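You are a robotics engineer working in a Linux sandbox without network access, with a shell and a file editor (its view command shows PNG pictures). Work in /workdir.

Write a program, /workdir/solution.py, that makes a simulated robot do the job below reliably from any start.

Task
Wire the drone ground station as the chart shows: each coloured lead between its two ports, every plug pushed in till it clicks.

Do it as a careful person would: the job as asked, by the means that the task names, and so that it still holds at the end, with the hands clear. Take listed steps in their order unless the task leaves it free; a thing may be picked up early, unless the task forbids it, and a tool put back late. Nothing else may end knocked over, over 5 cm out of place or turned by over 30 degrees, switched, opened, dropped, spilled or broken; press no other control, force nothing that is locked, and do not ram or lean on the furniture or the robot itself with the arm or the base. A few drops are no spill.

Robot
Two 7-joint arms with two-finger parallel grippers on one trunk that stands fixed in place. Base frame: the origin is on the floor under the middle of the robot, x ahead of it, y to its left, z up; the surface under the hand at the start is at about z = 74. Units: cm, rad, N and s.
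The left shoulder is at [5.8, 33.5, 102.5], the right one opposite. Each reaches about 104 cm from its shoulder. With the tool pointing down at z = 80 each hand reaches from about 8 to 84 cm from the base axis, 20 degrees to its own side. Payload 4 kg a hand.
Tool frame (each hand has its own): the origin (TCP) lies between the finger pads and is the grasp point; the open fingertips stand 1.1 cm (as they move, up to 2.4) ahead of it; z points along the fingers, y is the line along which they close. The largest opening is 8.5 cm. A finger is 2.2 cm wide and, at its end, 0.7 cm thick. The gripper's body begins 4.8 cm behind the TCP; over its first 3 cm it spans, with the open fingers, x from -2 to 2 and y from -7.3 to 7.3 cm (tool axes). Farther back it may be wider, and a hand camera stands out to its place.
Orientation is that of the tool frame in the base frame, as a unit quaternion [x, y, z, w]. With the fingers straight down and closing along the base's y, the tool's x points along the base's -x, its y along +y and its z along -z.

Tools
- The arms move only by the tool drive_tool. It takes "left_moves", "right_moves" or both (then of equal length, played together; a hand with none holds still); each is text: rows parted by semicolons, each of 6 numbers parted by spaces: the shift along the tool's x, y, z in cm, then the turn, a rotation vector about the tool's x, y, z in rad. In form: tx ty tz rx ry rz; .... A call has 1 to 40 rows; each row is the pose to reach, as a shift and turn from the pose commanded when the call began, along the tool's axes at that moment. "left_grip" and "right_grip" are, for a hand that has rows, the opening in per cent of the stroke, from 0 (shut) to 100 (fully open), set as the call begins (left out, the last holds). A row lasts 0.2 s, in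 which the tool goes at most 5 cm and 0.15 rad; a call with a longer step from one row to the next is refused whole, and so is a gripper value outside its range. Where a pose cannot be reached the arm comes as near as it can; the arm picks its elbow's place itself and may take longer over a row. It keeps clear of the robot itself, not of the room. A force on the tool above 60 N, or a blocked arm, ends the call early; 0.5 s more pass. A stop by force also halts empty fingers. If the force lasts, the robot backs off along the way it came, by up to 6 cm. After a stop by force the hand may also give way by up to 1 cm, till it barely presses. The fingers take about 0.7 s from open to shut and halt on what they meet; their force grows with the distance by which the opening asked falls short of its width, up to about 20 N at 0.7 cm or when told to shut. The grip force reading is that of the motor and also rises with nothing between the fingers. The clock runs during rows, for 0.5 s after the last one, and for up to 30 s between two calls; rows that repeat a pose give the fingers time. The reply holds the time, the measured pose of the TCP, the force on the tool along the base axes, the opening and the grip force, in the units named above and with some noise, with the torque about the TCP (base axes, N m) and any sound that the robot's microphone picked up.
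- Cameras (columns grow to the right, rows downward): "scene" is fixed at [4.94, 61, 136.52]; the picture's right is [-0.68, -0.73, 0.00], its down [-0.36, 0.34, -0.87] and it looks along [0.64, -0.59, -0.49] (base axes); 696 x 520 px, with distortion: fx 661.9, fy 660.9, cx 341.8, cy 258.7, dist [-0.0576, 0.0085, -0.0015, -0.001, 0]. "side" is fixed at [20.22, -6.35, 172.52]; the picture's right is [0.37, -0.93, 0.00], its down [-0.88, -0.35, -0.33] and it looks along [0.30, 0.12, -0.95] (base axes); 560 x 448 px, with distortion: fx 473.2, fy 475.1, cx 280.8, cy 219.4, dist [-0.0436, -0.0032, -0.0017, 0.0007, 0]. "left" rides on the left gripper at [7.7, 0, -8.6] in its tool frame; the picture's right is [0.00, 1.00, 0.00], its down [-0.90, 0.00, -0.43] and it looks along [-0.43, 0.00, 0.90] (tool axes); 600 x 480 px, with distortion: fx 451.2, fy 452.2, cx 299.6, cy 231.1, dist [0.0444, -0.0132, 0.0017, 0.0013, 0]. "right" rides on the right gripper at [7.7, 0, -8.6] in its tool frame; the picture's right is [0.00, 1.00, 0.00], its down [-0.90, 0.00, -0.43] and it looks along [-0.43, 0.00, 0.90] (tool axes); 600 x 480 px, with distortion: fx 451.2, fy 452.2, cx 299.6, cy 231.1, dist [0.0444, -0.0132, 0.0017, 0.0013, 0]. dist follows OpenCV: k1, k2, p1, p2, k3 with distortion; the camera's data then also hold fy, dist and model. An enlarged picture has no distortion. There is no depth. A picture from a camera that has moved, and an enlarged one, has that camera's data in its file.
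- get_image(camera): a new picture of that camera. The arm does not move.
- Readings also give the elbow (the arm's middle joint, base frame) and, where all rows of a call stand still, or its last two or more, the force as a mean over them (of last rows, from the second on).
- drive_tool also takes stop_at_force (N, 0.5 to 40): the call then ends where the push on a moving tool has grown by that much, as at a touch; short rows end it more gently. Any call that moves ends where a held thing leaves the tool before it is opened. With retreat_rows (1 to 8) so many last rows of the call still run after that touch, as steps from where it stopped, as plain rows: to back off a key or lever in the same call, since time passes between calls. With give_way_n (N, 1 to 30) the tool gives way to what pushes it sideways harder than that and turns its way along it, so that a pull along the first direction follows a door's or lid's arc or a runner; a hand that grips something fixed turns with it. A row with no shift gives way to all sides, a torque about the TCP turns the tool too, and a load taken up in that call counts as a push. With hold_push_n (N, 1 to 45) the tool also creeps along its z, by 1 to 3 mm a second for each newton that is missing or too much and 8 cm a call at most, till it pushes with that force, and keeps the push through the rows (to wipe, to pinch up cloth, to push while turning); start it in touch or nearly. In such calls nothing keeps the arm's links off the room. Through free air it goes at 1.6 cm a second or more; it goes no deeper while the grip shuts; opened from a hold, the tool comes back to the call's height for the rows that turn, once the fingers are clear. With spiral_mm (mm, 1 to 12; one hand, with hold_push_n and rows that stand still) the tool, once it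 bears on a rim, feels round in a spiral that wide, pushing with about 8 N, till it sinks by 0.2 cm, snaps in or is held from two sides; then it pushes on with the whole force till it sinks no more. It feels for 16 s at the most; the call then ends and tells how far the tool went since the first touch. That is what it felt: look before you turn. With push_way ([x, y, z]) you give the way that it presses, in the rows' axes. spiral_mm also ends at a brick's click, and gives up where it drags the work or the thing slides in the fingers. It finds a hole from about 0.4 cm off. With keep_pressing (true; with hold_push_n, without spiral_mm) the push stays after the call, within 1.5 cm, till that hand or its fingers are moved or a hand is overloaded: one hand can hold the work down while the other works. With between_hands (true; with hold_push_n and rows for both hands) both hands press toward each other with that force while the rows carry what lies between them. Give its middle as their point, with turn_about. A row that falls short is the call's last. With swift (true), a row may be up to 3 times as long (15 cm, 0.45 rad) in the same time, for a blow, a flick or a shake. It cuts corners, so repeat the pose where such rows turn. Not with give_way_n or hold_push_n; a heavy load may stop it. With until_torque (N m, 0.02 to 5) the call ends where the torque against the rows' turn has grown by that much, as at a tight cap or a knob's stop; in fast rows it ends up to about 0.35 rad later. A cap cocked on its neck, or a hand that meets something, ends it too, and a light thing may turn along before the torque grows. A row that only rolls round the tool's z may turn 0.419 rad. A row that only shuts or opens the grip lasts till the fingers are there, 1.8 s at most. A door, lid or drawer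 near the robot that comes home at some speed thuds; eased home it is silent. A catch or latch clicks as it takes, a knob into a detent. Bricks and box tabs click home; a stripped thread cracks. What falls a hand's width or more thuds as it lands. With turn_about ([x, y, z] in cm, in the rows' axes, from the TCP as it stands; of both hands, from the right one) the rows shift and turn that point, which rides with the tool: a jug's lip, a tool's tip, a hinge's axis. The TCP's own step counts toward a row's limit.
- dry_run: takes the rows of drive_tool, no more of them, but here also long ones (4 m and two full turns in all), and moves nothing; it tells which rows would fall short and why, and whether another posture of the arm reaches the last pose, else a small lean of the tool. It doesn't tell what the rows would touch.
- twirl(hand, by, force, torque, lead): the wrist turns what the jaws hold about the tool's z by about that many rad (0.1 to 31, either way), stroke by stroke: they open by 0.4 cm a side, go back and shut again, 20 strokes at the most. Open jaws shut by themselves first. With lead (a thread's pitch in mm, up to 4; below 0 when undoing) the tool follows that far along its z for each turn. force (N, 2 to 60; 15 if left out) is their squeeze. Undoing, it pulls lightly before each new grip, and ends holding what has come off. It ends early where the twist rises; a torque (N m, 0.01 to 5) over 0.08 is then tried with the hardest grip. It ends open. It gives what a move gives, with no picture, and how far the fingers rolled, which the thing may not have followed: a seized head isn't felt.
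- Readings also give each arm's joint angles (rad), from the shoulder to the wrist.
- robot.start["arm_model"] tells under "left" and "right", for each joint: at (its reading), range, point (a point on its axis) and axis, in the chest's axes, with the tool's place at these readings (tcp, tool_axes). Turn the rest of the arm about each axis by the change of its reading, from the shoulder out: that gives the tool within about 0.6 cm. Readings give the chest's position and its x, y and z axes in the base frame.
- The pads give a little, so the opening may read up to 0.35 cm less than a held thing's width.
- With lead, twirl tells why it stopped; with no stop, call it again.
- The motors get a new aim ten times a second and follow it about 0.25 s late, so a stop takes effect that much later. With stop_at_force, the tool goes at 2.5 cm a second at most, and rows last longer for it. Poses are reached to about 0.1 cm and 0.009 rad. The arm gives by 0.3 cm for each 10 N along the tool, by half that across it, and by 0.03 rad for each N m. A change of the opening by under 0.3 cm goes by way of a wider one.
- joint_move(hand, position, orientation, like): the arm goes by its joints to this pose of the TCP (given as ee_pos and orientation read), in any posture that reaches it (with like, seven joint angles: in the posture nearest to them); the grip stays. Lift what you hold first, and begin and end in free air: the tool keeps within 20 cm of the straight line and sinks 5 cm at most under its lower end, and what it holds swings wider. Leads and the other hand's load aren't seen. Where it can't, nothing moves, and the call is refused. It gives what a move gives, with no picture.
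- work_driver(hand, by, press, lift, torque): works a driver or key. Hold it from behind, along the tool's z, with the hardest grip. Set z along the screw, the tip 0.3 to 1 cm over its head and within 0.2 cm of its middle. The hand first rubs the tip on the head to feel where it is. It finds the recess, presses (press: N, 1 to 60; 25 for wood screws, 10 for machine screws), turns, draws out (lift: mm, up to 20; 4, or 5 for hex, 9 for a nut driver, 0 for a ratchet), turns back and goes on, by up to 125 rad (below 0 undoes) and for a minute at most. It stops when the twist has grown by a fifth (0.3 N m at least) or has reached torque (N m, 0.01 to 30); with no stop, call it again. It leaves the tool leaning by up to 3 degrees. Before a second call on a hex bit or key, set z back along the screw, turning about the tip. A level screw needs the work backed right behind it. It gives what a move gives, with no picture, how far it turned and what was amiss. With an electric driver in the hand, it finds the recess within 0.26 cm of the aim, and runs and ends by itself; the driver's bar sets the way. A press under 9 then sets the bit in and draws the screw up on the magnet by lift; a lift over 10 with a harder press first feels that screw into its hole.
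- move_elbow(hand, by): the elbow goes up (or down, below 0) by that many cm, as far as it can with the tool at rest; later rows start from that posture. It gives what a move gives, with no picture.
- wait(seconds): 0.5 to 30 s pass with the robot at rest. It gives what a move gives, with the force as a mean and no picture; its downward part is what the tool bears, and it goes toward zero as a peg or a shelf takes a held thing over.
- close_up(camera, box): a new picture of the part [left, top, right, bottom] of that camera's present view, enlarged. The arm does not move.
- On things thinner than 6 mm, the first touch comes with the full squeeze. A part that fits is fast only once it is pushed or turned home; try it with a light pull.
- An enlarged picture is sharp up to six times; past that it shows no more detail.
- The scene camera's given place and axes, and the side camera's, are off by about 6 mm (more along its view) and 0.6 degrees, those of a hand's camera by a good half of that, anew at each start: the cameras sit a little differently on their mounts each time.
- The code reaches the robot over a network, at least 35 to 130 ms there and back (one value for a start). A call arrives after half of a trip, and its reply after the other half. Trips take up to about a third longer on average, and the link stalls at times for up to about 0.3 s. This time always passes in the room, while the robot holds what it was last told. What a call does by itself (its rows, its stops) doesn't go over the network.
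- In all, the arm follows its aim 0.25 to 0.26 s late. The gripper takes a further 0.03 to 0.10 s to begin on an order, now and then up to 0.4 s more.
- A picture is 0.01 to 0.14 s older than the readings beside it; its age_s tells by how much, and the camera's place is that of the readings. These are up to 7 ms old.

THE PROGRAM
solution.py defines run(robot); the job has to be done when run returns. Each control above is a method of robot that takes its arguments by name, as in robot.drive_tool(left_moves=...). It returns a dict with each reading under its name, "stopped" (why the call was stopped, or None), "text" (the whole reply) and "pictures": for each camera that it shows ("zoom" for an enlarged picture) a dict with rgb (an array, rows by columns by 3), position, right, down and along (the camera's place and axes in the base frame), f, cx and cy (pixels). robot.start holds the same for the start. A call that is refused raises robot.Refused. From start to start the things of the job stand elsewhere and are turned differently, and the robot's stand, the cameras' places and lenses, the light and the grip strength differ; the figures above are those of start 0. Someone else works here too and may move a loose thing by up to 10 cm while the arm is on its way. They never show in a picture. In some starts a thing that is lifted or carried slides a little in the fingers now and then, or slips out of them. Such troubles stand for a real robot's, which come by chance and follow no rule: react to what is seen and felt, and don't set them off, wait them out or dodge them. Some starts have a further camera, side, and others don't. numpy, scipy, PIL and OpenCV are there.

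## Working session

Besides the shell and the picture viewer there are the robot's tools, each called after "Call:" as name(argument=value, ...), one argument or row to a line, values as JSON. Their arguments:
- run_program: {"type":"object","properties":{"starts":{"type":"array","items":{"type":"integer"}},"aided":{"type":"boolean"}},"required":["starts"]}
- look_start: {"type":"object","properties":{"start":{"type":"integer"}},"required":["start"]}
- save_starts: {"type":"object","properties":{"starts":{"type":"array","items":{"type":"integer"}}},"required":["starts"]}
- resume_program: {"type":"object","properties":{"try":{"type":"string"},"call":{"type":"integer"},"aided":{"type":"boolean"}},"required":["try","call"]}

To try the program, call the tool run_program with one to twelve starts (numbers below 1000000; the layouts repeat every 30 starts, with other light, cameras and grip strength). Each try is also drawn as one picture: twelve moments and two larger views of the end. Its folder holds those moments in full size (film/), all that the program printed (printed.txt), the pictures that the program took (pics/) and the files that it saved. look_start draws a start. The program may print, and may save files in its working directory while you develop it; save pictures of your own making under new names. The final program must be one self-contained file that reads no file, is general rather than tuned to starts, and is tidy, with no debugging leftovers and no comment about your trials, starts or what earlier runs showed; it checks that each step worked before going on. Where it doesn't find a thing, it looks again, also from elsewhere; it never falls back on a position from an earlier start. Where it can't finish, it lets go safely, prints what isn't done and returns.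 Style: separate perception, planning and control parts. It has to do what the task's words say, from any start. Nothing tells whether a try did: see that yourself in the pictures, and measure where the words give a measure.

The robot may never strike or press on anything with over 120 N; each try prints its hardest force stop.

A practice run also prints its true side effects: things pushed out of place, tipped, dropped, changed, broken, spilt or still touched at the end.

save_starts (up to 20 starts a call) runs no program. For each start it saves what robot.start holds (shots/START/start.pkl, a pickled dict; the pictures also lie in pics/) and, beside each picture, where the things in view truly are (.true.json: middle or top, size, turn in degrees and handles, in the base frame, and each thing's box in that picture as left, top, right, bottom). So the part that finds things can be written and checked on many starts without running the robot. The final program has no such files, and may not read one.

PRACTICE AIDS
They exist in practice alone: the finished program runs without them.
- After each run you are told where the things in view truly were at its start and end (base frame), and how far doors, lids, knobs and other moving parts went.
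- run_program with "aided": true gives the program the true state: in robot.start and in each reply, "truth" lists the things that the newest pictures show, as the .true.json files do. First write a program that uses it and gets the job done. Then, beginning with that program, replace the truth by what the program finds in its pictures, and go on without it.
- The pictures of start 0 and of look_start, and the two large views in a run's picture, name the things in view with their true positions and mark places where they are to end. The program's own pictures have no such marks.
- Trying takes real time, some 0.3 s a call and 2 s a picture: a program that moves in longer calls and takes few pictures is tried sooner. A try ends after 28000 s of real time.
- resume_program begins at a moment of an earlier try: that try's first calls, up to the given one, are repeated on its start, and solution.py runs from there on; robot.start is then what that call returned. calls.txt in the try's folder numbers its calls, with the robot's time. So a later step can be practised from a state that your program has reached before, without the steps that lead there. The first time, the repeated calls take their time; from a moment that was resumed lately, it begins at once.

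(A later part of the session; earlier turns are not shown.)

```bash
cd /workdir && cat src/d_plan.py
```

```text
# ---------------------------------------------------------------- planning

HAND_BLOCKS = [([-2.0, -7.0, -10.0], [2.0, 7.0, -4.8]), ([-5.6, -2.5, -12.3], [-3.5, 2.5, -8.6]),
               ([3.5, -2.0, -12.0], [9.7, 2.0, -8.6]), ([-4.5, -4.5, -22.0], [4.5, 4.5, -10.0]),
               ([0.0, -4.5, -17.5], [7.6, 4.5, -14.0])]
SHOULDER, WRIST_BEHIND = np.array([5.8, 33.5, 102.5]), 31.0
SIDES = {"left": 1.0, "right": -1.0}
# What stands round the leads, in the station's axes: the boxes, the aerials, the chart and the battery stand.
OBSTACLES = [([0, y - width / 2, 0], [depth, y + width / 2, height]) for _, _, y, width, height, depth in BOXES]
OBSTACLES += [([4, 15, 0], [7, 25.5, 13]), ([12, -40, 0], [30, 40, 32]),
              ([-17.5, -46, 0], [0, -34.5, 2.5]), ([-15.5, -44, 0], [-2.5, -36.2, 7.8])]
HOVER, CARRY_HEIGHT, CABLE_WIDTH = 9.0, 8.5, 0.55
# Ways to take a plug, each with what it costs: the hand's lean, the fingers' place along the body, their spare opening.
LEANS = {0.2: 0.0, 0.45: 0.3, 0.35: 0.4, 0.0: 0.7}
SHIFTS = {-0.15: 0.0, -0.55: 0.3, 0.15: 0.4, -0.9: 0.8}
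SPARES = {1.2: 0.0, 0.7: 0.5}


@lru_cache
def hand_points(opening):
    """Points all over the hand's surface, in the tool frame."""
    points = []
    for low, high in finger_blocks(opening) + HAND_BLOCKS:
        lines = [np.linspace(a, b, 2 + int((b - a) / 1.0)) for a, b in zip(low, high)]
        block = np.array(np.meshgrid(*lines)).reshape(3, -1).T
        points.append(block[np.any((block == low) | (block == high), axis=1)])
    return np.concatenate(points)


def clearance(station, pose, opening, plugs):
    """The least distance from the hand to the obstacles and to these (colour, pose) plugs."""
    points = pose.place + hand_points(opening) @ pose.axes.T

    def distance(local, low, high):
        beyond = np.maximum(low - local, local - high)
        return np.where(beyond.max(axis=1) > 0, np.linalg.norm(np.maximum(beyond, 0), axis=1), beyond.max(axis=1)).min()

    own = station.to_own(points)
    gaps = [distance(own, np.array(low), np.array(high)) for low, high in OBSTACLES]
    for colour, other in plugs:
        if np.linalg.norm(other.place - pose.place) < 12:
            half = LEADS[colour].half
            gaps.append(distance((points - other.place) @ other.axes, -half - [0.8, 0, 0], half + [0.5, 0, 0]))
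    return min(gaps)


def wrist_offset(side, pose):
    return pose.place - WRIST_BEHIND * pose.axes[:, 2] - SHOULDER * [1, SIDES[side], 1]


def looking_at(side, spot, yaw, lean, distance):
    """Tool pose at which the hand's camera has `spot` in the middle of its picture, or the nearest one in reach."""
    axes = tool_axes(yaw, lean)
    pose = Pose(spot - axes @ (CAMERA.place + distance * CAMERA.axes[:, 2]), axes)
    offset = wrist_offset(side, pose)
    level = np.linalg.norm(offset[:2])
    allowed = np.clip(level, np.sqrt(max(29 ** 2 - offset[2] ** 2, 0)), np.sqrt(max(69 ** 2 - offset[2] ** 2, 400)))
    return pose.shifted(offset * [1, 1, 0] * (allowed / level - 1))


def strain(side, poses):
    """What it costs an arm to work at these poses: much where it is nearly folded, stretched or twisted."""
    spans = np.array([np.linalg.norm(wrist_offset(side, pose)) for pose in poses])
    twists = np.array([SIDES[side] * np.arctan2(pose.axes[0, 1], pose.axes[1, 1]) for pose in poses])
    awkward = ramp(spans, 32, 25) + ramp(spans, 66, 73) + 3 * ramp(twists, 0.5, 1.4) + 3 * ramp(twists, -2.2, -3.0)
    return float(np.max(awkward + 100 * ((spans < 25) | (spans > 73) | (twists > 1.7))))


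def pinching(pose, half, lean, shift):
    """Tool pose that has a thing of these half sizes between the pads, the fingertips just above its underside."""
    axes = tool_axes(np.arctan2(pose.axes[1, 0], pose.axes[0, 0]), lean)
    tip = pose.place + shift * pose.axes[:, 0] + (0.12 + 1.1 * np.sin(lean) - half[2]) * UP
    return Pose(tip - fingertip(2 * half[1]) * axes[:, 2], axes)


def backed_off(pose, distance):
    return pose.shifted(-distance * pose.axes[:, 2])


def carrying_way(station, colour, start, goal, beyond=0.0):
    """Tool poses that take a held plug from `start` to `goal`.

    The farther it goes, the higher it is lifted, so that its cable passes over the plugs on the table;
    going `beyond` the goal and back lays the cable down in line with it.
    """
    here, there = station.to_own(start.place), station.to_own(goal.place)
    height = np.clip(0.7 * abs(there[1] - here[1]), CARRY_HEIGHT, max(0.35 * LEADS[colour].length, CARRY_HEIGHT))
    back = -8.0 - 0.7 * (height - CARRY_HEIGHT)
    way = [Pose(station.to_base([min(own[0], back), own[1], max(own[2], height)]), pose.axes)
           for own, pose in ((here, start), (there, goal))]
    if beyond:
        way[1] = way[1].shifted(beyond * station.left)
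        way.append(way[1].shifted((CARRY_HEIGHT - height) * UP))
    return way + [goal]


def clutter(sight, colour, pose, half, lean, shift, spare):
    """How much of other things a picture shows where the fingers have to go, and over what they are to take."""
    own = 1 - sight.view.cover([pose.place + box_corners(-half - 0.15, half + 0.15) @ pose.axes.T])
    others = np.max([ink for other, ink in sight.ink.items() if other != colour], axis=0) * (1 - sight.fingers)
    things = np.maximum(others, sight.ink[colour]) * (own & ~(sight.fingers | sight.boxes))

    def share(image, across, half_width, height):
        middle = np.array([shift - (height + half[2]) * np.tan(lean), across, height])
        patch = grid(middle, *np.eye(3)[:2], 1.2, half_width, 0.1)
        return sample(image, sight.view.project(pose.place + patch @ pose.axes.T)).mean()

    lane = (spare / 2 + 0.9) / 2
    beside = sum(share(things, side * (half[1] + lane), lane, height) for side in (-1, 1) for height in (-0.4, 0.6))
    return 2.5 * beside + 20 * max(share(others, 0, max(half[1] - 0.3, 0.1), half[2]) - 0.03, 0)


def clutter_cost(plug, pose, half, lean, shift, spare):
    amount = np.mean([clutter(sight, plug.colour, pose, half, lean, shift, spare) for sight in plug.sights])
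    return amount + 4 * ramp(amount, 0.6, 1.4)


class Layout:
    """The leads as they lie now: which port each loose plug is for, and in which order to take them."""

    def __init__(self, station, wiring, seated, plugs):
        self.station, self.seated, self.plugs = station, seated, plugs
        self.spans = {colour: [PORTS[port][2] for port, wired in enumerate(wiring) if wired == colour][::-1]
                      for colour in LEADS}
        self.short = min(LEADS, key=lambda colour: LEADS[colour].length)
        self.places = [station.to_own(plug.pose.place)[:2] for plug in plugs]
        self.ports = [self.port_for(index, wiring) for index in range(len(plugs))]
        self.goals = [PORTS[port][2] for port in self.ports]

    def partners(self, index):
        """The other loose plug of the same lead, as a list of one or none."""
        return [other for other, plug in enumerate(self.plugs) if plug.colour == self.plugs[index].colour and other != index]

    def port_for(self, index, wiring):
        """Of a lead's two loose plugs, the left one takes the left port."""
        free = [port for port, colour in enumerate(wiring) if colour == self.plugs[index].colour and port not in self.seated]
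        along = self.places[index][1]
        for other in self.partners(index):
            return free[0] if along > self.places[other][1] else free[-1]
        return min(free, key=lambda port: abs(PORTS[port][2] - along))

    def in_loop(self, colour, places):
        """How surely these places lie inside the loop that a lead makes between its ports, or under it."""
        right, left = self.spans[colour]
        depth = 3 + (LEADS[colour].length - (left - right)) / 2
        x, y = np.moveaxis(np.asarray(places)[..., :2], -1, 0)
        return ramp(np.minimum(y - right, left - y), -4, -1.5) * ramp(x + depth, -4, -2)

    def in_the_way(self, index):
        """Whether a plug lies where the shortest lead will hang, or hangs already."""
        return self.plugs[index].colour != self.short and self.in_loop(self.short, self.places[index]) > 0.4

    def harm(self, first, later, first_alone, later_alone):
        """The trouble that plugging in one makes for another; a plug is alone once its lead's other end is in."""
        colour, start, goal = self.plugs[first].colour, self.places[first][1], self.goals[first]
        other, here, there = self.plugs[later].colour, self.places[later], self.goals[later]
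        if colour == other:
            room = np.sign(goal - there) * (goal - here[1])
            return 150 / LEADS[colour].length * (ramp(room, 9, -3) + ramp(room, -2, -8))
        if colour == self.short:
            return 2.0 * self.in_the_way(later) * first_alone
        back = np.arange(2.0, 19.0)
        leg = np.c_[-back, goal + np.clip(start - goal, -16, 16) * (0.2 if first_alone else 0.42) * ramp(back, 4, 13)]
        covered = 4.0 * np.max(np.exp(-(np.linalg.norm(leg - here, axis=1) / 2.4) ** 2))
        ends = [later] + self.partners(later)
        if not later_alone and abs(self.goals[ends[-1]] - here[1]) > LEADS[other].length - 10:
            covered *= 0.2
        passed = [(self.places[end][1] - start) * (self.places[end][1] - goal) < 0 for end in ends]
        hooked = 1.5 * (any(passed) and (goal - here[1]) * (goal - there) < 0)
        right, left = self.spans[colour]
        fenced = first_alone * self.in_loop(colour, here) * (not right < there < left) * (5.0 if left - right < 15 else 1.5)
        return covered + 0.7 * passed[0] + hooked + fenced

    def order_costs(self):
        """For each plug, what going first costs against the best order of them all."""
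        harm = lru_cache(maxsize=None)(self.harm)

        def leading(first, rest):
            alone = [rest.isdisjoint(self.partners(index)) for index in range(len(self.plugs))]
            return sum(harm(first, later, alone[first], alone[later]) for later in rest) + least(rest)

        @lru_cache(maxsize=None)
        def least(rest):
            return min((leading(first, rest - {first}) for first in rest), default=0.0)

        everyone = frozenset(range(len(self.plugs)))
        return [leading(first, everyone - {first}) - least(everyone) for first in range(len(self.plugs))]

    def bodies(self, but=None):
        """All plugs, in their ports or loose, as (colour, pose)."""
        return ([(colour, seated_pose(self.station, port)) for port, colour in self.seated.items()]
                + [(plug.colour, plug.pose) for plug in self.plugs if plug is not but])

    def body_grasps(self, index, purposes):
        """The ways to take a plug by its body; `purposes` gives what each purpose costs."""
        plug, port = self.plugs[index], self.ports[index]
        half = LEADS[plug.colour].half
        for lean, shift, spare in product(LEANS, SHIFTS, SPARES):
            pose, opening = pinching(plug.pose, half, lean, shift), 2 * half[1] + spare
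            room = min(clearance(self.station, backed_off(pose, back), opening, self.bodies(plug)) for back in (0, 3))
            if room < 0.1:
                continue
            seating = seated_pose(self.station, port).carry(plug.pose.inverse().carry(pose))
            fit = clearance(self.station, seating, 2 * half[1], [])
            cost = LEANS[lean] + SHIFTS[shift] + SPARES[spare] + ramp(room, 0.5, 0.1)
            cost += clutter_cost(plug, plug.pose, half, lean, shift, spare)
            for side, (purpose, extra) in product(SIDES, purposes.items()):
                if purpose == "plug in":
                    extra += strain(side, [seating]) + ramp(fit, 0.5, 0.2) + 100 * (fit < 0.2)
                yield Grasp(cost + extra + strain(side, [pose]), plug, port, side, purpose, (lean, shift), pose, opening)

    def cable_grasps(self, index, extra):
        """The ways to pinch a plug's cable, so as to draw the plug out from where it can't be taken."""
        plug, half = self.plugs[index], np.array([1.5, CABLE_WIDTH / 2, CABLE_WIDTH / 2])
        for step in range(0, len(plug.cable) - 1, 2):
            near = plug.cable[max(step - 1, 0):step + 2]
            if near[:, 4].mean() < 0.4 or plug.cable[:step + 1, 4].mean() < 0.3:
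                continue
            place = np.r_[plug.cable[step, :2], self.station.table_z + half[2]]
            for turn, lean in product((0, np.pi), (0.0, 0.2, 0.45)):
                site = Pose(place, turned(near[:, 3].mean() + turn))
                pose, opening = pinching(site, half, lean, 0.0), CABLE_WIDTH + 1.4
                room = min(clearance(self.station, backed_off(pose, back), opening, self.bodies()) for back in (0, 3))
                if room > 0.1:
                    cost = extra + 0.08 * step + lean + ramp(room, 0.5, 0.1) + clutter_cost(plug, site, half, lean, 0.0, 1.4)
                    for side in SIDES:
                        yield Grasp(cost + strain(side, [pose]), plug, self.ports[index], side, "draw out", (lean, step), pose, opening)

    def grasps(self):
        """All ways to go on, each with its cost."""
        order = self.order_costs()
        short = [index for index, plug in enumerate(self.plugs) if plug.colour == self.short]
        blocking = [index for index in range(len(self.plugs)) if self.in_the_way(index)]
        found = []
        for index, plug in enumerate(self.plugs):
            doubt = 3 * ramp(plug.score, 0.8, 0.45)
            costs = {"plug in": order[index], "set aside": order[index] + 3.0, "draw out": order[index] + 3.5}
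            if index in short and blocking:
                costs["plug in"] += 4.0
            elif index in blocking and short:
                due = min(order[other] for other in short)
                costs.update({"set aside": min(due + 0.5, costs["set aside"]), "draw out": min(due + 3.0, costs["draw out"])})
            elif index in blocking:
                costs.update({"plug in": order[index] + 8.0, "set aside": order[index] + 8.0})
            found += self.cable_grasps(index, costs.pop("draw out") + doubt)
            found += self.body_grasps(index, {purpose: cost + doubt for purpose, cost in costs.items()})
        return [grasp for grasp in found if grasp.cost < 100]

    def resting_poses(self, grasp, sight):
        """Poses in which to leave the plug on the table, clear of other things; the best first."""
        plug, station = grasp.plug, self.station
        now, goal = station.to_own(plug.pose.place)[:2], PORTS[grasp.port][2]
        spots = grid(np.array([-14.0, 0, LEADS[plug.colour].half[2]]), *np.eye(3)[:2], 8, 27, 1.0).reshape(-1, 3)
        patch = grid(np.array([-0.3, 0, 0]), *np.eye(3)[:2], 2.5, 2.75, 0.25).reshape(-1, 3)
        pixels = sight.view.project(station.to_base(spots[:, None] + patch))
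        things = np.max([ink for other, ink in sight.ink.items() if other != plug.colour], axis=0)
        shown = sight.view.shows(pixels) & (sample(sight.fingers, pixels) == 0)
        costs = 25 * np.where(shown, sample(things, pixels), 0.15).mean(axis=1)
        for port in self.seated:
            costs += 5 * ramp(np.abs(spots[:, 1] - PORTS[port][2]), 4.5, 2.5) * ramp(spots[:, 0], -14, -9)
        outward = np.sign(2 * goal - sum(self.spans[plug.colour]))
        wish, yaw = (now + [-11, goal]) / 2, 0.0
        if plug.colour == self.short:
            wish, yaw = np.array([-11.5, goal + 5 * outward]), 0.6 * outward
        else:
            costs += 6 * self.in_loop(self.short, spots + [2, 0, 0])
            wish = now if self.in_loop(self.short, now) > 0.4 else wish
        costs += 0.15 * np.linalg.norm(spots[:, :2] - wish, axis=1)
        axes = turned(station.yaw + yaw)
        if grasp.purpose == "draw out":
            axes, shifts = plug.pose.axes, station.to_base(spots) - plug.pose.place
            pull = grasp.pose.place - plug.pose.place
            lengths = np.linalg.norm(shifts, axis=1) + 1e-6
            along = shifts[:, :2] @ pull[:2] / (lengths * np.linalg.norm(pull[:2]))
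            costs += 8 * ramp(along, 0.6, -0.2) + 8 * ramp(lengths, 5, 3) + 4 * ramp(lengths, 11, 16)
        return [Pose(station.to_base(spots[index]), axes) for index in np.argsort(costs)]


@dataclass
class Grasp:
    """One way to take a lead: by a plug, to "plug in" or "set aside", or by its cable, to "draw out" that plug."""
    cost: float
    plug: Plug
    port: int
    side: str
    purpose: str
    style: tuple
    pose: Pose
    opening: float

    @property
    def holding(self):
        """The plug's pose in the tool frame when the grasp goes as planned."""
        return self.pose.inverse().carry(self.plug.pose)
```

```bash
cd /workdir && cat src/e_control.py src/f_job.py
```

```text
# ---------------------------------------------------------------- control: one arm

PARKED = np.array([30.0, 62.0, 108.0])
FAST = {"step": 4.9, "turn_step": 0.14}


class Arm:
    """Moves one hand through poses given in the base frame, and keeps its latest readings."""

    def __init__(self, robot, side):
        self.robot, self.side = robot, side
        self.sign = SIDES[side]
        self.mount = np.zeros(6)
        self.heard_pop = False
        self.read(robot.start)
        self.aim = self.pose

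    def read(self, reply):
        self.pose = Pose(np.array(reply[f"{self.side}_ee_pos"], float),
                         Rotation.from_quat(reply[f"{self.side}_orientation"]).as_matrix())
        self.force = np.array(reply[f"{self.side}_force"], float)
        self.width = reply[f"{self.side}_width"]
        return self.listen(reply)

    def listen(self, reply):
        self.sounds = " ".join(line for line in reply.get("text", "").splitlines() if line.startswith("heard"))
        self.heard_pop |= "pop" in self.sounds
        return reply

    def rows_through(self, poses, step, turn_step):
        rows, last = [], self.aim
        for pose in poses:
            distance, angle = last.apart(pose)
            count = int(max(1, np.ceil(distance / step), np.ceil(angle / turn_step)))
            rows += [last.toward(pose, (k + 1) / count) for k in range(count)]
            last = pose
        return rows

    def as_text(self, rows):
        back = self.aim.inverse()
        steps = [back.carry(row) for row in rows]
        return "; ".join(" ".join(f"{value:.4f}" for value in np.r_[step.place, rotvec(step.axes)]) for step in steps)

    def move(self, *poses, step=3.5, turn_step=0.1, rest=1, opening=None, **options):
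        """Goes through the poses in straight lines; returns the last reply."""
        rows = self.rows_through(poses, step, turn_step)
        rows += rows[-1:] * rest
        if opening is not None:
            options[f"{self.side}_grip"] = float(np.clip(100 * opening / STROKE, 0, 100))
        for first in range(0, len(rows), 40):
            part = rows[first:first + 40]
            reply = self.read(self.robot.drive_tool(**{f"{self.side}_moves": self.as_text(part)}, **options))
            distance, angle = self.pose.apart(part[-1])
            astray = reply["stopped"] or "hold_push_n" in options or distance > 1.0 or angle > 0.06
            self.aim = self.pose if astray else part[-1]
            if reply["stopped"]:
                break
        return reply

    def reaches(self, *poses):
        """Whether the arm could go through these poses from where it is."""
        try:
            reply = self.listen(self.robot.dry_run(**{f"{self.side}_moves": self.as_text(poses)}))
        except self.robot.Refused:
            return False
        return "fall short" not in reply["text"]

    def is_at(self, pose):
        distance, angle = self.pose.apart(pose)
        return distance < 0.7 and angle < 0.05

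    def park(self):
        """Takes the hand up and out to its own side, out of the other arm's way."""
        parked = Pose(PARKED * [1, self.sign, 1], tool_axes(0, 0))
        if not self.is_at(parked):
            self.move(self.aim.shifted(max(PARKED[2] - 8 - self.aim.place[2], 0) * UP), parked, **FAST)

    def look(self):
        return View(self.listen(self.robot.get_image(camera=self.side))["pictures"][self.side], self.mount)


# ---------------------------------------------------------------- control: the job

class CannotFinish(Exception):
    pass


class Job:
    def __init__(self, robot):
        self.arms = {side: Arm(robot, side) for side in SIDES}
        self.arm = self.arms["left"]
        self.station = self.wiring = self.overview = self.layout = None
        self.seated, self.clicked = {}, set()
        self.setbacks = []
        self.attempts = [0] * len(PORTS)

    def use(self, side):
        """Makes this the working arm; the other one waits out of the way."""
        if side != self.arm.side:
            self.arm.park()
            self.arm = self.arms[side]

    def view_of(self, spot, yaw, lean, distance):
        """Points the working arm's camera, its fingers open, at a spot given in the station's axes."""
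        station, arm = self.station, self.arm
        pose = looking_at(arm.side, station.to_base(spot), station.yaw + yaw, lean, distance)
        arm.move(pose, opening=STROKE, rest=2, **FAST)
        return arm.look()

    def sight(self, view=None):
        return Sight(view or self.arm.look(), self.station, self.arm.width)

    def sight_of(self, spot, lean, distance):
        """A look at a spot in the station's axes, with the other arm if the working one can't get there."""
        target = self.station.to_base(spot)

        def offside(side):
            pose = looking_at(side, target, self.station.yaw, lean, distance).carry(CAMERA)
            miss = np.linalg.norm(pose.place + distance * pose.axes[:, 2] - target)
            return miss + 4 * (side != self.arm.side) + max(-SIDES[side] * target[1] - 15, 0)

        self.use(min(SIDES, key=offside))
        return self.sight(self.view_of(spot, 0, lean, distance))

    # ------------------------------------------------------------ getting ready

    def locate_station(self):
        self.arms["right"].park()
        for place, lean in (([38, 4, 112], 0.0), ([44, 12, 110], 0.3), ([40, -8, 110], 0.2), ([30, 15, 112], 0.0)):
            self.arm.move(Pose(np.array(place, float), tool_axes(0, lean)), opening=STROKE, rest=2, **FAST)
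            self.station = find_station(self.arm.look())
            if self.station is not None:
                return
        raise CannotFinish("the boxes of the ground station were not found")

    def measure_ports(self):
        """Looks at the ports with both hands from several sides, which also tells how the cameras sit."""
        sightings = []
        for farther in (0, 4, -3):
            for side in (self.arm.side, "left" if self.arm.side == "right" else "right"):
                self.use(side)
                for along, yaw, lean, distance in ((15, 0.45, 0.45, 25), (14, 0, 0, 28), (2, 0, 0.5, 24), (2, -0.5, 0.15, 27)):
                    view = self.view_of([0, self.arm.sign * along - 1, PORT_HEIGHT], self.arm.sign * yaw, lean, distance + farther)
                    found = [(port, find_port(view, self.station, port, 1.6)) for port in range(len(PORTS))]
                    sightings += [(side, view.picture, port, pixel) for port, pixel in found if pixel is not None]
            counts = [sum(sighting[0] == side for sighting in sightings) for side in SIDES]
            if min(counts) >= 6:
                station, mounts, miss = fit_station(sightings, self.station)
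                log("calibration", counts, round(miss, 2), station.origin.round(2), sorted(s[2] for s in sightings))
                if miss < 0.6 and len({sighting[2] for sighting in sightings}) == len(PORTS):
                    self.station = station
                    for side, arm in self.arms.items():
                        arm.mount = mounts[side]
                    return
        raise CannotFinish("the ports could not be measured")

    def read_wiring(self):
        for along, lean, distance in ((0, 0.6, 48), (8, 0.7, 48), (-8, 0.7, 48), (0, 0.45, 40), (10, 0.8, 40), (-6, 0.85, 55)):
            view = self.view_of(np.add(CHART_MIDDLE, [0, along, 6]), 0, lean, distance)
            self.wiring = read_chart(view, self.station)
            if self.wiring is not None:
                return
        raise CannotFinish("the chart could not be read")

    # ------------------------------------------------------------ choosing

    def survey(self):
        """The loose plugs; where some are missing it looks again, from elsewhere and from nearer."""
        wanted = {colour: 2 - list(self.seated.values()).count(colour) for colour in LEADS}
        plugs = {colour: [] for colour in LEADS}
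        for number, (x, y, distance) in enumerate(((-9, 0, 47), (-9, 15, 34), (-9, -17, 34), (-19, 0, 44))):
            sight = self.sight_of([x, y - 1, 0], -0.15, distance)
            self.overview = self.overview if number else sight
            for colour, known in plugs.items():
                if sum(plug.score > 0.65 for plug in known) < wanted[colour]:
                    ranked = sorted(known + find_loose_plugs(sight, colour, self.seated), key=lambda plug: -plug.score)
                    known[:] = [plug for k, plug in enumerate(ranked)
                                if all(plug.pose.apart(other.pose)[0] > 1.5 for other in ranked[:k])][:wanted[colour]]
            if all(sum(plug.score > 0.65 for plug in plugs[colour]) == wanted[colour] for colour in LEADS):
                break
        return [plug for known in plugs.values() for plug in known]

    def best_grasp(self, plugs):
        """The cheapest grasp that an arm can carry through, or None."""
        self.layout = Layout(self.station, self.wiring, self.seated, plugs)
        grasps, beyond = self.layout.grasps(), set()
        for grasp in grasps:
            grasp.cost += 0.4 * (grasp.side != self.arm.side)
            grasp.cost += sum(0.7 + 1.0 * (past.purpose == grasp.purpose) + 1.5 * (past.style == grasp.style)
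                              for past in self.setbacks
                              if past.plug.colour == grasp.plug.colour and past.plug.pose.apart(grasp.plug.pose)[0] < 1.5)
        for grasp in sorted(grasps, key=lambda grasp: grasp.cost):
            key = (id(grasp.plug), grasp.side, grasp.purpose, tuple(grasp.pose.axes[:, 2].round(1)))
            if key in beyond:
                continue
            if grasp.side != self.arm.side:
                self.arm.park()
            arm = self.arms[grasp.side]
            path = self.high_way(arm, backed_off(grasp.pose, HOVER)) + [grasp.pose]
            if grasp.purpose == "plug in":
                path += [self.before_port(grasp.port, grasp.holding, gap, above) for gap, above in ((8, 2), (-1, 0))]
            if arm.reaches(*path):
                return grasp
            beyond.add(key)
        return None

    def look_closer(self, grasp):
        """The plug of this grasp as it shows from near by, or None if it isn't there."""
        if grasp.purpose == "draw out":
            spot = self.station.to_own((grasp.plug.pose.place + grasp.pose.place) / 2)
            return find_plug_again(self.sight_of(spot, -0.2, 28), grasp.plug, self.seated)
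        self.use(grasp.side)
        hover = backed_off(grasp.pose, HOVER)
        self.arm.move(*self.high_way(self.arm, hover), opening=grasp.opening, rest=2, **FAST)
        return find_plug_again(self.sight(), grasp.plug, self.seated) if self.arm.is_at(hover) else None

    def choose(self, plugs):
        """The next grasp, confirmed by a close look at its plug; None if there is none."""
        checked = set()
        while (grasp := self.best_grasp(plugs)) is not None:
            index = next(index for index, plug in enumerate(plugs) if plug is grasp.plug)
            look = (index, grasp.side, grasp.purpose == "draw out")
            if look in checked:
                return grasp
            checked.add(look)
            log("hover", describe(self, grasp))
            plug = self.look_closer(grasp)
            if plug is None:
                self.setbacks.append(grasp)
                return None
            plugs = plugs[:index] + [plug] + plugs[index + 1:]
        return None

    def high_way(self, arm, pose):
        """A way there that stays above the boxes till it is over the goal."""
        distance, angle = arm.aim.apart(pose)
        if distance < 5 and angle < 0.5:
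            return [pose]
        safe = self.station.table_z + 19
        return [point.shifted(max(safe - point.place[2], 0) * UP) for point in (arm.aim, pose)] + [pose]

    def before_port(self, port, held, gap, above):
        """Tool pose that has the held plug in line with its port, `gap` out from its seat."""
        return seated_pose(self.station, port, gap).shifted(above * UP).carry(held.inverse())

    # ------------------------------------------------------------ handling

    def holds(self, colour):
        return -0.4 < self.arm.width - 2 * LEADS[colour].half[1] < 0.2

    def let_go(self, opening):
        self.arm.move(self.arm.aim, opening=opening, rest=1)
        self.arm.move(backed_off(self.arm.aim, 4), backed_off(self.arm.aim, 8).shifted(6 * UP), step=3.0, rest=0)

    def pinch(self, grasp):
        """Closes the fingers on the plug or its cable; if that fails, the hand ends empty and clear."""
        self.use(grasp.side)
        arm = self.arm
        arm.move(*self.high_way(arm, backed_off(grasp.pose, HOVER)), opening=grasp.opening, rest=0, **FAST)
        arm.move(backed_off(grasp.pose, 3.2), step=2.5, rest=1)
        sag = (arm.aim.place - arm.pose.place) * [1, 1, 0]
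        arm.move(grasp.pose.shifted(sag), step=0.5, stop_at_force=5)
        short = arm.pose.place[2] - grasp.pose.place[2]
        if short < 0.7:
            arm.move(arm.aim, opening=0, rest=2)
            if 0.12 < arm.width < 0.9 if grasp.purpose == "draw out" else self.holds(grasp.plug.colour):
                log("picked", round(short, 2), arm.width)
                return True
        log("pick failed", round(short, 2), arm.width, arm.force)
        self.let_go(grasp.opening)
        return False

    def carry_to(self, colour, goal, beyond=0.0):
        self.arm.move(*carrying_way(self.station, colour, self.arm.aim, goal, beyond), step=2.5, turn_step=0.1, rest=1)

    def present(self, grasp, held):
        """Shows the held plug to the camera before its port. Returns how it sits now, and how clearly that showed."""
        colour, lean = grasp.plug.colour, grasp.style[0]
        gap = 1.5 + 5.3 / np.tan(0.83 - lean) if colour in ("black", "red") else 6.5
        goal = PORTS[grasp.port][2]
        way = goal - self.station.to_own(self.arm.pose.place)[1]
        slack = colour != self.layout.short and way * (sum(self.layout.spans[colour]) - 2 * goal) > 0
        self.carry_to(colour, self.before_port(grasp.port, held, gap, 1.0), np.clip(0.3 * way, -5, 5) * slack * (abs(way) > 4))
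        for farther in (3, 0):
            if not self.holds(colour):
                break
            seen = find_held_plug(self.sight(), colour, held)
            log("held", round(seen.score, 2), held.inverse().carry(seen.pose).place.round(2), rotvec(held.inverse().carry(seen.pose).axes).round(2), self.arm.force)
            if seen.score > 0.4:
                return seen.pose, True
            self.arm.move(self.arm.aim.shifted(-farther * self.station.inward), step=2.0)
        return held, False

    def can_plug_in(self, grasp, held):
        """Whether the plug, as it now sits in the fingers, can be brought to its port."""
        distance, angle = grasp.holding.apart(held)
        seating = self.before_port(grasp.port, held, 0, 0)
        snug = distance < 0.8 and angle < 0.35 or self.attempts[grasp.port] > 2
        room = clearance(self.station, seating, 2 * LEADS[grasp.plug.colour].half[1], [])
        return self.holds(grasp.plug.colour) and snug and room > 0.0 and self.arm.reaches(seating)

    def push_home(self, force):
        """Feels for the port with the held plug and pushes it in; True if it clicks."""
        arm = self.arm
        way = (arm.aim.axes.T @ self.station.inward).round(4).tolist()
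        arm.move(arm.aim, rest=2, hold_push_n=force, spiral_mm=5, push_way=way)
        return "snap" in arm.sounds and "pop" not in arm.sounds

    def plug_in(self, grasp, held, force):
        """Lines the held plug up and pushes it into its port; draws it back if it doesn't click."""
        arm, inward = self.arm, self.station.inward
        ready = self.before_port(grasp.port, held, LEADS[grasp.plug.colour].pin + 0.6, 0)
        arm.move(ready.shifted(-1.5 * inward), ready, step=1.6, rest=1)
        arm.move(arm.aim.shifted(ready.place - arm.pose.place), rest=0)
        if not self.holds(grasp.plug.colour):
            return False
        clicked = self.push_home(force)
        log("push", force, clicked, round((self.before_port(grasp.port, held, 0, 0).place - arm.pose.place) @ inward, 2), arm.force)
        if not clicked:
            arm.move(ready.shifted(-1.0 * inward), step=0.8, rest=0)
        return clicked

    def resting_goal(self, grasp):
        """Tool pose at which to leave the plug on the table."""
        arm, bodies = self.arm, self.layout.bodies(grasp.plug)
        lifted = (grasp.plug.pose.place[2] - self.station.table_z - LEADS[grasp.plug.colour].half[2]) * UP
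        holding = grasp.holding if grasp.purpose != "draw out" else grasp.pose.inverse().carry(grasp.plug.pose.shifted(-lifted))
        goals = (pose.carry(holding.inverse()) for pose in self.layout.resting_poses(grasp, self.overview))
        goals = (goal for goal in goals
                 if strain(arm.side, [goal]) < max(1.0, strain(arm.side, [grasp.pose]))
                 and clearance(self.station, goal, grasp.opening + 0.6, bodies) > 0.5)
        goal = next((goal for goal in islice(goals, 20) if arm.reaches(backed_off(goal, 4), goal)), grasp.pose)
        log("lay down", self.station.to_own(goal.carry(holding).place).round(1))
        return goal

    def lay_down(self, grasp):
        """Puts the held plug back on the table, where it can be taken well."""
        goal = self.resting_goal(grasp)
        self.carry_to(grasp.plug.colour, backed_off(goal, 3.5))
        self.arm.move(goal, step=0.5, stop_at_force=4)
        self.let_go(grasp.opening + 0.6)

    def draw_out(self, grasp):
        """Slides a plug along the table by its cable, and stops if it catches on something."""
        arm, goal = self.arm, self.resting_goal(grasp)
        arm.move(arm.aim.shifted(0.7 * UP), rest=0)
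        reply = arm.move(goal.shifted(0.7 * UP), step=0.5, stop_at_force=5)
        log("drawn", reply["stopped"], arm.force, arm.width)
        self.let_go(grasp.opening + 0.6)

    def handle(self, grasp):
        """Carries out one grasp: takes a plug to its port, or as far as it safely can."""
        arm, colour = self.arms[grasp.side], grasp.plug.colour
        self.setbacks.append(grasp)
        if not self.pinch(grasp):
            return
        if grasp.purpose == "draw out":
            self.draw_out(grasp)
            return
        held = Pose(arm.pose.inverse().carry(grasp.plug.pose).place * [1, 0, 1], grasp.holding.axes)
        arm.move(backed_off(arm.aim, 2.5), step=2.0, rest=0)
        self.attempts[grasp.port] += grasp.purpose == "plug in"
        for force in (22, 28) if grasp.purpose == "plug in" else ():
            held, clear = self.present(grasp, held)
            if not self.can_plug_in(grasp, held):
                break
            if self.plug_in(grasp, held, force):
                self.seated[grasp.port] = colour
                self.clicked.add(grasp.port)
                print(f"{colour} plug clicked into {PORTS[grasp.port][0]}")
                self.let_go(grasp.opening)
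                return
            if not clear:
                break
        if self.holds(colour):
            self.lay_down(grasp)
        else:
            log("lost")
            self.let_go(grasp.opening)

    def push_again(self, port, gap):
        """Takes a plug that has come loose in its port and pushes it home again."""
        colour = self.seated[port]
        self.use("left" if self.station.ports[port][1] > 0 else "right")
        arm, half = self.arm, LEADS[colour].half
        poses = (pinching(seated_pose(self.station, port, gap), half, lean, -0.15) for lean in (0.2, 0.45))
        pose = max(poses, key=lambda pose: min(clearance(self.station, pose, 2 * half[1] + 1.2, []), 1.0))
        arm.move(*self.high_way(arm, backed_off(pose, HOVER)), opening=2 * half[1] + 1.2, **FAST)
        arm.move(pose, step=0.5, stop_at_force=5)
        arm.move(arm.aim, opening=0, rest=2)
        log("push again", port, gap, arm.width, self.holds(colour) and self.push_home(24))
        self.let_go(2 * half[1] + 1.2)

    def check_ports(self):
        """Looks at the ports whose plugs have clicked; pushes in those that stand out and forgets those that are gone."""
        for arm in self.arms.values():
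            arm.heard_pop = False
        gaps = {}
        views = [(13.5, 0.0, 31), (-13.5, 0.0, 31)] + [(box[2], lean, 26) for lean in (-0.2, 0.15) for box in BOXES]
        for along, lean, distance in views:
            doubtful = [port for port in self.clicked if 0.45 < gaps.get(port, 1.0) < np.inf]
            if any(abs(PORTS[port][2] - along) < (12 if distance > 30 else 4) for port in doubtful):
                sight = self.sight_of([-1.5, along, PORT_HEIGHT], lean, distance)
                found = {port: gap_at_port(sight, self.wiring[port], port)
                         for port in doubtful if abs(PORTS[port][2] - along) < 12}
                gaps.update({port: gap for port, gap in found.items() if gap is not None})
        log("check", {p: round(float(g), 2) for p, g in gaps.items()}, DBG); DBG.clear()
        self.seated = {port: self.wiring[port] for port in self.clicked
                       if gaps.get(port, 0 if port in self.seated else np.inf) < np.inf}
        for port in self.seated:
            if gaps.get(port, 0) > 0.45:
                self.push_again(port, gaps[port])

    def wire_up(self):
        self.locate_station()
        self.measure_ports()
        self.read_wiring()
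        dump(self)
        idle = 0
        for _ in range(24):
            plugs = self.survey()
            log("survey", " | ".join(describe_plug(self, plug) for plug in plugs))
            grasp = self.choose(plugs)
            idle = idle + 1 if grasp is None else 0
            if grasp is not None:
                log("take", describe(self, grasp))
                self.handle(grasp)
            if len(self.seated) == len(PORTS) or idle == 2 or any(arm.heard_pop for arm in self.arms.values()):
                self.check_ports()
            if len(self.seated) == len(PORTS):
                return
            if idle > 3:
                raise CannotFinish("no way was found to take the remaining plugs")
        raise CannotFinish("too many attempts failed")


def run(robot):
    robot = dev_robot(robot)
    job = Job(robot)
    try:
        job.wire_up()
        print("All eight plugs are in.")
    except (CannotFinish, robot.Refused) as trouble:
        missing = [name for port, (name, _, _) in enumerate(PORTS) if port not in job.seated]
        print(f"Not done: {trouble}. Still without a plug: {', '.join(missing)}.")
    job.arm.park()
```

```bash
cd /workdir && cat src/a_geom.py src/b_station.py src/b_wiring.py
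```

```text
"""Wires the drone ground station: four coloured leads, eight plugs, each pushed in till it clicks.

Lengths are in cm, angles in rad, forces in N; places are in the robot's base frame.
"""
from dataclasses import dataclass
from functools import lru_cache
from itertools import islice, product

import cv2
import numpy as np
from scipy import ndimage
from scipy.optimize import least_squares
from scipy.spatial.transform import Rotation

UP = np.array([0.0, 0.0, 1.0])
ROUGH_TABLE_Z = 74.0
STROKE = 8.5

# The four boxes from left to right: name, colour, middle along the row, width, height, depth.
BOXES = [
    ("video receiver", "teal", 20.2, 10.6, 7.2, 6.8),
    ("power supply", "orange", 6.8, 10.6, 7.6, 8.8),
    ("flight recorder", "purple", -6.6, 10.6, 7.2, 6.8),
    ("field monitor", "grey", -21.5, 13.6, 15.2, 5.6),
]
# Their ports from left to right: name, kind of socket, place along the row.
PORTS = [
    ("receiver DC IN", "dc", 22.9), ("receiver VIDEO OUT", "video", 17.5),
    ("supply DC A", "dc", 9.5), ("supply DC B", "dc", 4.1),
    ("recorder VIDEO IN", "video", -3.9), ("recorder SCREEN", "screen", -9.3),
    ("monitor SCREEN", "screen", -18.22), ("monitor DC IN", "dc", -24.62),
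]
PORT_HEIGHT = 3.6


@dataclass
class PlugKind:
    """A lead's plugs. A plug's frame lies in the middle of its body: x toward the pin, z up as it lies."""
    socket: str
    half: np.ndarray
    pin: float
    length: float


BODY_HALF, BOOT_END, ROUNDING = 1.4, 2.4, 0.15
LEADS = {
    "red": PlugKind("dc", np.array([BODY_HALF, 0.7, 0.7]), 1.0, 48.0),
    "black": PlugKind("dc", np.array([BODY_HALF, 0.7, 0.7]), 1.0, 72.0),
    "yellow": PlugKind("video", np.array([BODY_HALF, 0.7, 0.7]), 1.5, 62.0),
    "white": PlugKind("screen", np.array([BODY_HALF, 1.05, 0.6]), 1.0, 27.0),
}


# ---------------------------------------------------------------- geometry

def rotation(rotvec):
    return Rotation.from_rotvec(rotvec).as_matrix()


def rotvec(matrix):
    return Rotation.from_matrix(matrix).as_rotvec()


def turned(yaw, pitch=0.0, roll=0.0):
    """Axes (as columns) of a thing heading `yaw`, nose down by `pitch`."""
    return Rotation.from_euler("ZYX", [yaw, pitch, roll]).as_matrix()


def tool_axes(yaw, lean):
    """Fingers down and closing across the heading `yaw`, the wrist leaning back by `lean`."""
    return turned(yaw, -lean) @ np.diag([-1.0, 1.0, -1.0])


def wrap(angle):
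    return (angle + np.pi) % (2 * np.pi) - np.pi


def ramp(values, zero, one):
    return np.clip((values - zero) / (one - zero), 0, 1)


def box_corners(low, high):
    return np.array([[x, y, z] for x in (low[0], high[0]) for y in (low[1], high[1]) for z in (low[2], high[2])], float)


@dataclass
class Pose:
    place: np.ndarray
    axes: np.ndarray

    def shifted(self, shift):
        return Pose(self.place + shift, self.axes)

    def toward(self, other, share):
        turn = rotvec(self.axes.T @ other.axes)
        return Pose(self.place + share * (other.place - self.place), self.axes @ rotation(share * turn))

    def apart(self, other):
        """Distance and angle to another pose."""
        return np.linalg.norm(other.place - self.place), np.linalg.norm(rotvec(self.axes.T @ other.axes))

    def carry(self, other):
        """A pose given in this pose's frame, in the outer frame."""
        return Pose(self.place + self.axes @ other.place, self.axes @ other.axes)

    def inverse(self):
        return Pose(-self.axes.T @ self.place, self.axes.T)


CAMERA = Pose(np.array([7.683, 0.0, -8.608]), np.array([[0, -0.9028, -0.4301], [1, 0, 0], [0, -0.4301, 0.9028]]))


class View:
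    """A picture with its camera; `mount` corrects the camera's place (shift, then turn, in its own axes)."""

    def __init__(self, picture, mount=np.zeros(6)):
        self.picture = picture
        self.rgb = np.ascontiguousarray(picture["rgb"])
        u, _, vt = np.linalg.svd(np.array([picture["right"], picture["down"], picture["along"]], float).T)
        self.given = Pose(np.asarray(picture["position"], float), u @ vt)
        self.position = self.given.place + self.given.axes @ mount[:3]
        self.axes = self.given.axes @ rotation(mount[3:])
        self.focal = np.array([picture["f"], picture.get("fy", picture["f"])])
        self.middle = np.array([picture["cx"], picture["cy"]])
        self.lens = np.asarray(picture.get("dist", np.zeros(5)), float)

    def project(self, points):
        """Pixels of points; those behind the camera or far outside its field land off the picture."""
        local = (np.asarray(points, float) - self.position) @ self.axes
        depth = np.maximum(local[..., 2], 1e-3)
        x, y = np.clip(local[..., 0] / depth, -1.5, 1.5), np.clip(local[..., 1] / depth, -1.5, 1.5)
        k1, k2, p1, p2, k3 = self.lens
        r2 = x * x + y * y
        gain = 1 + r2 * (k1 + r2 * (k2 + r2 * k3))
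        bent = np.stack([x * gain + 2 * p1 * x * y + p2 * (r2 + 2 * x * x),
                         y * gain + 2 * p2 * x * y + p1 * (r2 + 2 * y * y)], -1)
        return bent * self.focal + self.middle

    def rays(self, pixels):
        pixels = np.asarray(pixels, float)
        matrix = np.array([[self.focal[0], 0, self.middle[0]], [0, self.focal[1], self.middle[1]], [0, 0, 1]])
        flat = cv2.undistortPoints(pixels.reshape(-1, 1, 2), matrix, self.lens).reshape(-1, 2)
        return (np.c_[flat, np.ones(len(flat))] @ self.axes.T).reshape(pixels.shape[:-1] + (3,))

    def on_plane(self, pixels, point, normal=UP):
        rays = self.rays(pixels)
        return self.position + rays * (((point - self.position) @ normal) / (rays @ normal))[..., None]

    def shows(self, pixels, margin=0):
        height, width = self.rgb.shape[:2]
        return np.all((pixels >= margin) & (pixels <= np.array([width, height]) - 1 - margin), axis=-1)

    def cover(self, solids):
        """Mask of the pixels that these convex solids (each given by its corners) take up."""
        mask = np.zeros(self.rgb.shape[:2], np.uint8)
        for corners in solids:
            shares = np.linspace(0, 1, 7)[:, None, None, None]
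            points = (shares * corners[:, None] + (1 - shares) * corners[None]).reshape(-1, 3)
            points = points[(points - self.position) @ self.axes[:, 2] > 1.0]
            if len(points):
                cv2.fillConvexPoly(mask, cv2.convexHull(np.round(self.project(points)).astype(np.int32)), 1)
        return mask


def sample(image, pixels):
    """Values of an image at a grid (rows, columns, 2) of pixels; zero outside it."""
    pixels = pixels.astype(np.float32)
    return cv2.remap(image, pixels[..., 0], pixels[..., 1], cv2.INTER_LINEAR)


def grid(middle, across, down, half_width, half_height, step):
    """Points of a flat patch, as rows by columns by 3."""
    columns = np.arange(-round(half_width / step), round(half_width / step) + 1) * step
    rows = np.arange(-round(half_height / step), round(half_height / step) + 1) * step
    return middle + columns[None, :, None] * across + rows[:, None, None] * down


@dataclass
class Station:
    """The row of boxes. Its own axes: x into the boxes' fronts, y to the left, z up from the table."""
    origin: np.ndarray
    yaw: float
    ports: np.ndarray = None

    def __post_init__(self):
        self.axes = turned(self.yaw)
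        self.inward, self.left = self.axes[:, 0], self.axes[:, 1]
        self.table_z = self.origin[2]
        if self.ports is None:
            self.ports = self.to_base([[0.0, along, PORT_HEIGHT] for _, _, along in PORTS])

    def to_base(self, points):
        return self.origin + np.asarray(points, float) @ self.axes.T

    def to_own(self, points):
        return (np.asarray(points, float) - self.origin) @ self.axes

    def box_solids(self):
        return [self.to_base(box_corners([0, y - width / 2, 0], [depth, y + width / 2, height]))
                for _, _, y, width, height, depth in BOXES]

# ---------------------------------------------------------------- perception: boxes and ports

BOX_HUES = {"teal": (160, 197), "orange": (12, 36), "purple": (248, 290)}


def box_colour_masks(rgb):
    hsv = cv2.cvtColor(cv2.GaussianBlur(rgb, (0, 0), 1.0).astype(np.float32) / 255, cv2.COLOR_RGB2HSV)
    vivid = (hsv[..., 1] > 0.42) & (hsv[..., 2] > 0.1)
    return {name: vivid & (hsv[..., 0] > low) & (hsv[..., 0] < high) for name, (low, high) in BOX_HUES.items()}


def find_station(view):
    """Rough place of the row, from the colours of the three low boxes; None if they don't show."""
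    masks = box_colour_masks(view.rgb)
    models, seeds = [], []
    for _, colour, along, width, height, depth in BOXES[:3]:
        spread = along + np.linspace(-0.46, 0.46, 7) * width
        inside = [[x, y, z] for y in spread
                  for x, z in ((0, 0.5), (0, 1.6), (0.4, height), (0.5 * depth, height), (depth - 0.4, height))]
        outside = [[x, y, z] for y in spread for x, z in ((-0.5, 0), (-1.5, 0), (depth + 0.8, height))]
        models.append((masks[colour], np.array(inside), np.array(outside)))
        count, _, stats, middles = cv2.connectedComponentsWithStats(masks[colour].astype(np.uint8))
        for blob in 1 + np.argsort(-stats[1:count, cv2.CC_STAT_AREA])[:3]:
            spot = view.on_plane(middles[blob], (ROUGH_TABLE_Z + 0.8 * height) * UP)
            seeds.append(spot[:2] - [0.3 * depth, along])

    def scores(places, yaw):
        total = 0.0
        for mask, inside, outside in models:
            for points, sign in ((inside, 1.0), (outside, -0.6)):
                pixels = view.project(places[:, None] + points @ turned(yaw).T)
                total = total + sign * sample(mask.astype(np.float32), pixels).mean(axis=1) / len(models)
        return total

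    def best_near(place, yaw, reach, swing):
        places = grid(np.r_[place[:2], ROUGH_TABLE_Z], *np.eye(3)[:2], reach, reach, reach / 8).reshape(-1, 3)
        yaws = yaw + np.linspace(-swing, swing, 9)
        table = np.array([scores(places, angle) for angle in yaws])
        row, column = np.unravel_index(np.argmax(table), table.shape)
        return table[row, column], places[column], yaws[row]

    if not seeds:
        return None
    _, place, yaw = max((best_near(seed, 0.0, 6.0, 0.4) for seed in seeds), key=lambda found: found[0])
    score, place, yaw = best_near(place, yaw, 1.2, 0.08)
    return Station(place, yaw) if score > 0.6 else None


PORT_STEP = 0.04


def port_template(kind):
    """The bright rim of a socket, and the dark bezel round it, as seen square on."""
    across, down = np.moveaxis(grid(np.zeros(3), *np.eye(3)[:2], 1.6, 1.2, PORT_STEP)[..., :2], -1, 0)
    if kind == "screen":
        off_rim = np.maximum(np.abs(across) - 0.8, np.abs(down) - 0.325)
    else:
        off_rim = np.hypot(across, down) - (0.375 if kind == "dc" else 0.275)
    rim = np.exp(-0.5 * (off_rim / 0.07) ** 2)
    surround = (np.abs(across) > 1.4) | (np.abs(down) > 1.0)
    return rim.astype(np.float32), surround.astype(np.float32)


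def peak(surface):
    """Height and (column, row) of the top of a surface, to a fraction of a cell."""
    row, column = np.unravel_index(np.argmax(surface[1:-1, 1:-1]), np.array(surface.shape) - 2)
    patch = surface[row:row + 3, column:column + 3]
    shift = [np.clip(0.5 * (a - c) / min(a - 2 * b + c, -1e-9), -1, 1) for a, b, c in (patch[1], patch[:, 1])]
    return patch[1, 1], np.array([column + 1, row + 1]) + shift


def find_port(view, station, index, reach):
    """Pixel of the middle of an empty port within `reach` of where it is expected, or None."""
    points = grid(station.ports[index], -station.left, -UP, 1.6 + reach, 1.2 + reach, PORT_STEP)
    pixels = view.project(points)
    patch = sample(view.rgb.astype(np.float32), pixels)
    rim, surround = port_template(PORTS[index][1])
    tone = np.sqrt(patch.max(axis=2))
    _, rough = peak(cv2.matchTemplate(tone, rim + 0.7 * surround, cv2.TM_CCOEFF_NORMED))
    trim = (14, 14) if PORTS[index][1] == "screen" else (14, 24)
    match = cv2.matchTemplate(patch.mean(axis=2), rim[trim[0]:-trim[0], trim[1]:-trim[1]], cv2.TM_CCOEFF_NORMED)
    corner = np.round(rough).astype(int) + [trim[1] - 5, trim[0] - 5]
    score, fine = peak(match[corner[1]:corner[1] + 11, corner[0]:corner[0] + 11])
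    column, row = corner + fine - [trim[1], trim[0]] + np.array(rim.shape[::-1]) // 2
    spot = points[0, 0] - column * PORT_STEP * station.left - row * PORT_STEP * UP
    outline = spot + np.array([[a * station.left + b * UP] for a in (-1, 1) for b in (-0.6, 0.6)])
    if score < 0.6 or not view.shows(view.project(outline), 2).all():
        return None
    return view.project(spot)


def fit_station(sightings, station):
    """Ports' places and the hand cameras' mounts that best explain (side, picture, port, pixel) sightings.

    Returns the station, the mounts and the typical miss in pixels.
    """
    nominal = np.array([[0.0, along, PORT_HEIGHT] for _, _, along in PORTS])
    groups = {}
    for side, picture, index, pixel in sightings:
        groups.setdefault(id(picture), (side, picture, [], []))
        groups[id(picture)][2].append(index)
        groups[id(picture)][3].append(pixel)

    def unpack(values):
        ports = values[:3] + (nominal + values[16:].reshape(-1, 3)) @ turned(values[3]).T
        return ports, {"left": values[4:10], "right": values[10:16]}

    def misses(values):
        ports, mounts = unpack(values)
        return np.concatenate([(View(picture, mounts[side]).project(ports[indices]) - pixels).ravel()
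                               for side, picture, indices, pixels in groups.values()])

    def residuals(values):
        usual = np.r_[np.tile([0.4] * 3 + [0.007] * 3, 2), np.full(nominal.size, 0.1)]
        return np.r_[misses(values) / 0.25, values[4:] / usual]

    start = np.r_[station.origin, station.yaw, np.zeros(12 + nominal.size)]
    values = least_squares(residuals, start, x_scale="jac").x
    values = least_squares(residuals, values, x_scale="jac", loss="soft_l1", f_scale=2.0).x
    ports, mounts = unpack(values)
    return Station(values[:3], values[3], ports), mounts, float(np.median(np.abs(misses(values))))



# ---------------------------------------------------------------- perception: the chart

CHART_MIDDLE, CHART_TILT = [19.0, 2.0, 14.0], 0.35


def wire_colour(red, green, blue):
    """The lead that a line on the chart stands for, from its colour as a share of the paper's."""
    if blue > 0.7:
        return "white"
    if red - blue < 0.25:
        return "black"
    return "yellow" if green > 0.55 * red else "red"


def read_chart(view, station):
    """The lead's colour for each port, from the lines that leave the chart's panels; None if that isn't clear."""
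    upward = station.axes @ [np.sin(CHART_TILT), 0, np.cos(CHART_TILT)]
    pixels = view.project(grid(station.to_base(CHART_MIDDLE), -station.left, -upward, 40, 18, 0.1))
    chart = sample(view.rgb, pixels)
    boxes = sample(view.cover(station.box_solids()), pixels) > 0
    masks, panels = box_colour_masks(chart), []
    for _, colour, *_ in BOXES[:3]:
        blobs, _ = ndimage.label(ndimage.binary_opening(masks[colour], np.ones((3, 3))))
        sizes = np.bincount(np.where(np.isin(blobs, blobs[boxes]), 0, blobs).ravel(), minlength=2)[1:]
        if sizes.max() < 500:
            return None
        panels.append(np.argwhere(blobs == 1 + np.argmax(sizes))[:, ::-1])
    middles = np.array([cv2.minAreaRect(panel.astype(np.float32))[0] for panel in panels])
    pitch = np.linalg.norm(middles[2] - middles[0]) / 2
    if pitch < 40 or np.any(np.diff(middles[:, 0]) < 0.7 * pitch):
        return None
    down = (middles[2] - middles[0])[::-1] * [-1, 1] / (2 * pitch)
    feet = [middle + (((panel - middle) @ down).max() + 0.08 * pitch) * down for panel, middle in zip(panels, middles)]
    line = np.mean(feet, axis=0) + np.arange(-1.48, 2.9, 0.005)[:, None] * (feet[2] - feet[0]) / 2
    colours = sample(chart.astype(np.float32), line + np.arange(-2, 3)[:, None, None] * down).mean(axis=0)
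    colours /= ndimage.percentile_filter(colours, 70, size=(120, 1)) + 1e-3
    runs, count = ndimage.label(ndimage.binary_closing(colours.min(axis=1) < 0.85, np.ones(24)))
    wiring = [wire_colour(*colours[int(np.flatnonzero(runs == k + 1).mean())]) for k in range(count)][:len(PORTS)]
    if any(wiring.count(colour) != 2 for colour in LEADS):
        return None
    return wiring if all(LEADS[colour].socket == port[1] for colour, port in zip(wiring, PORTS)) else None
```

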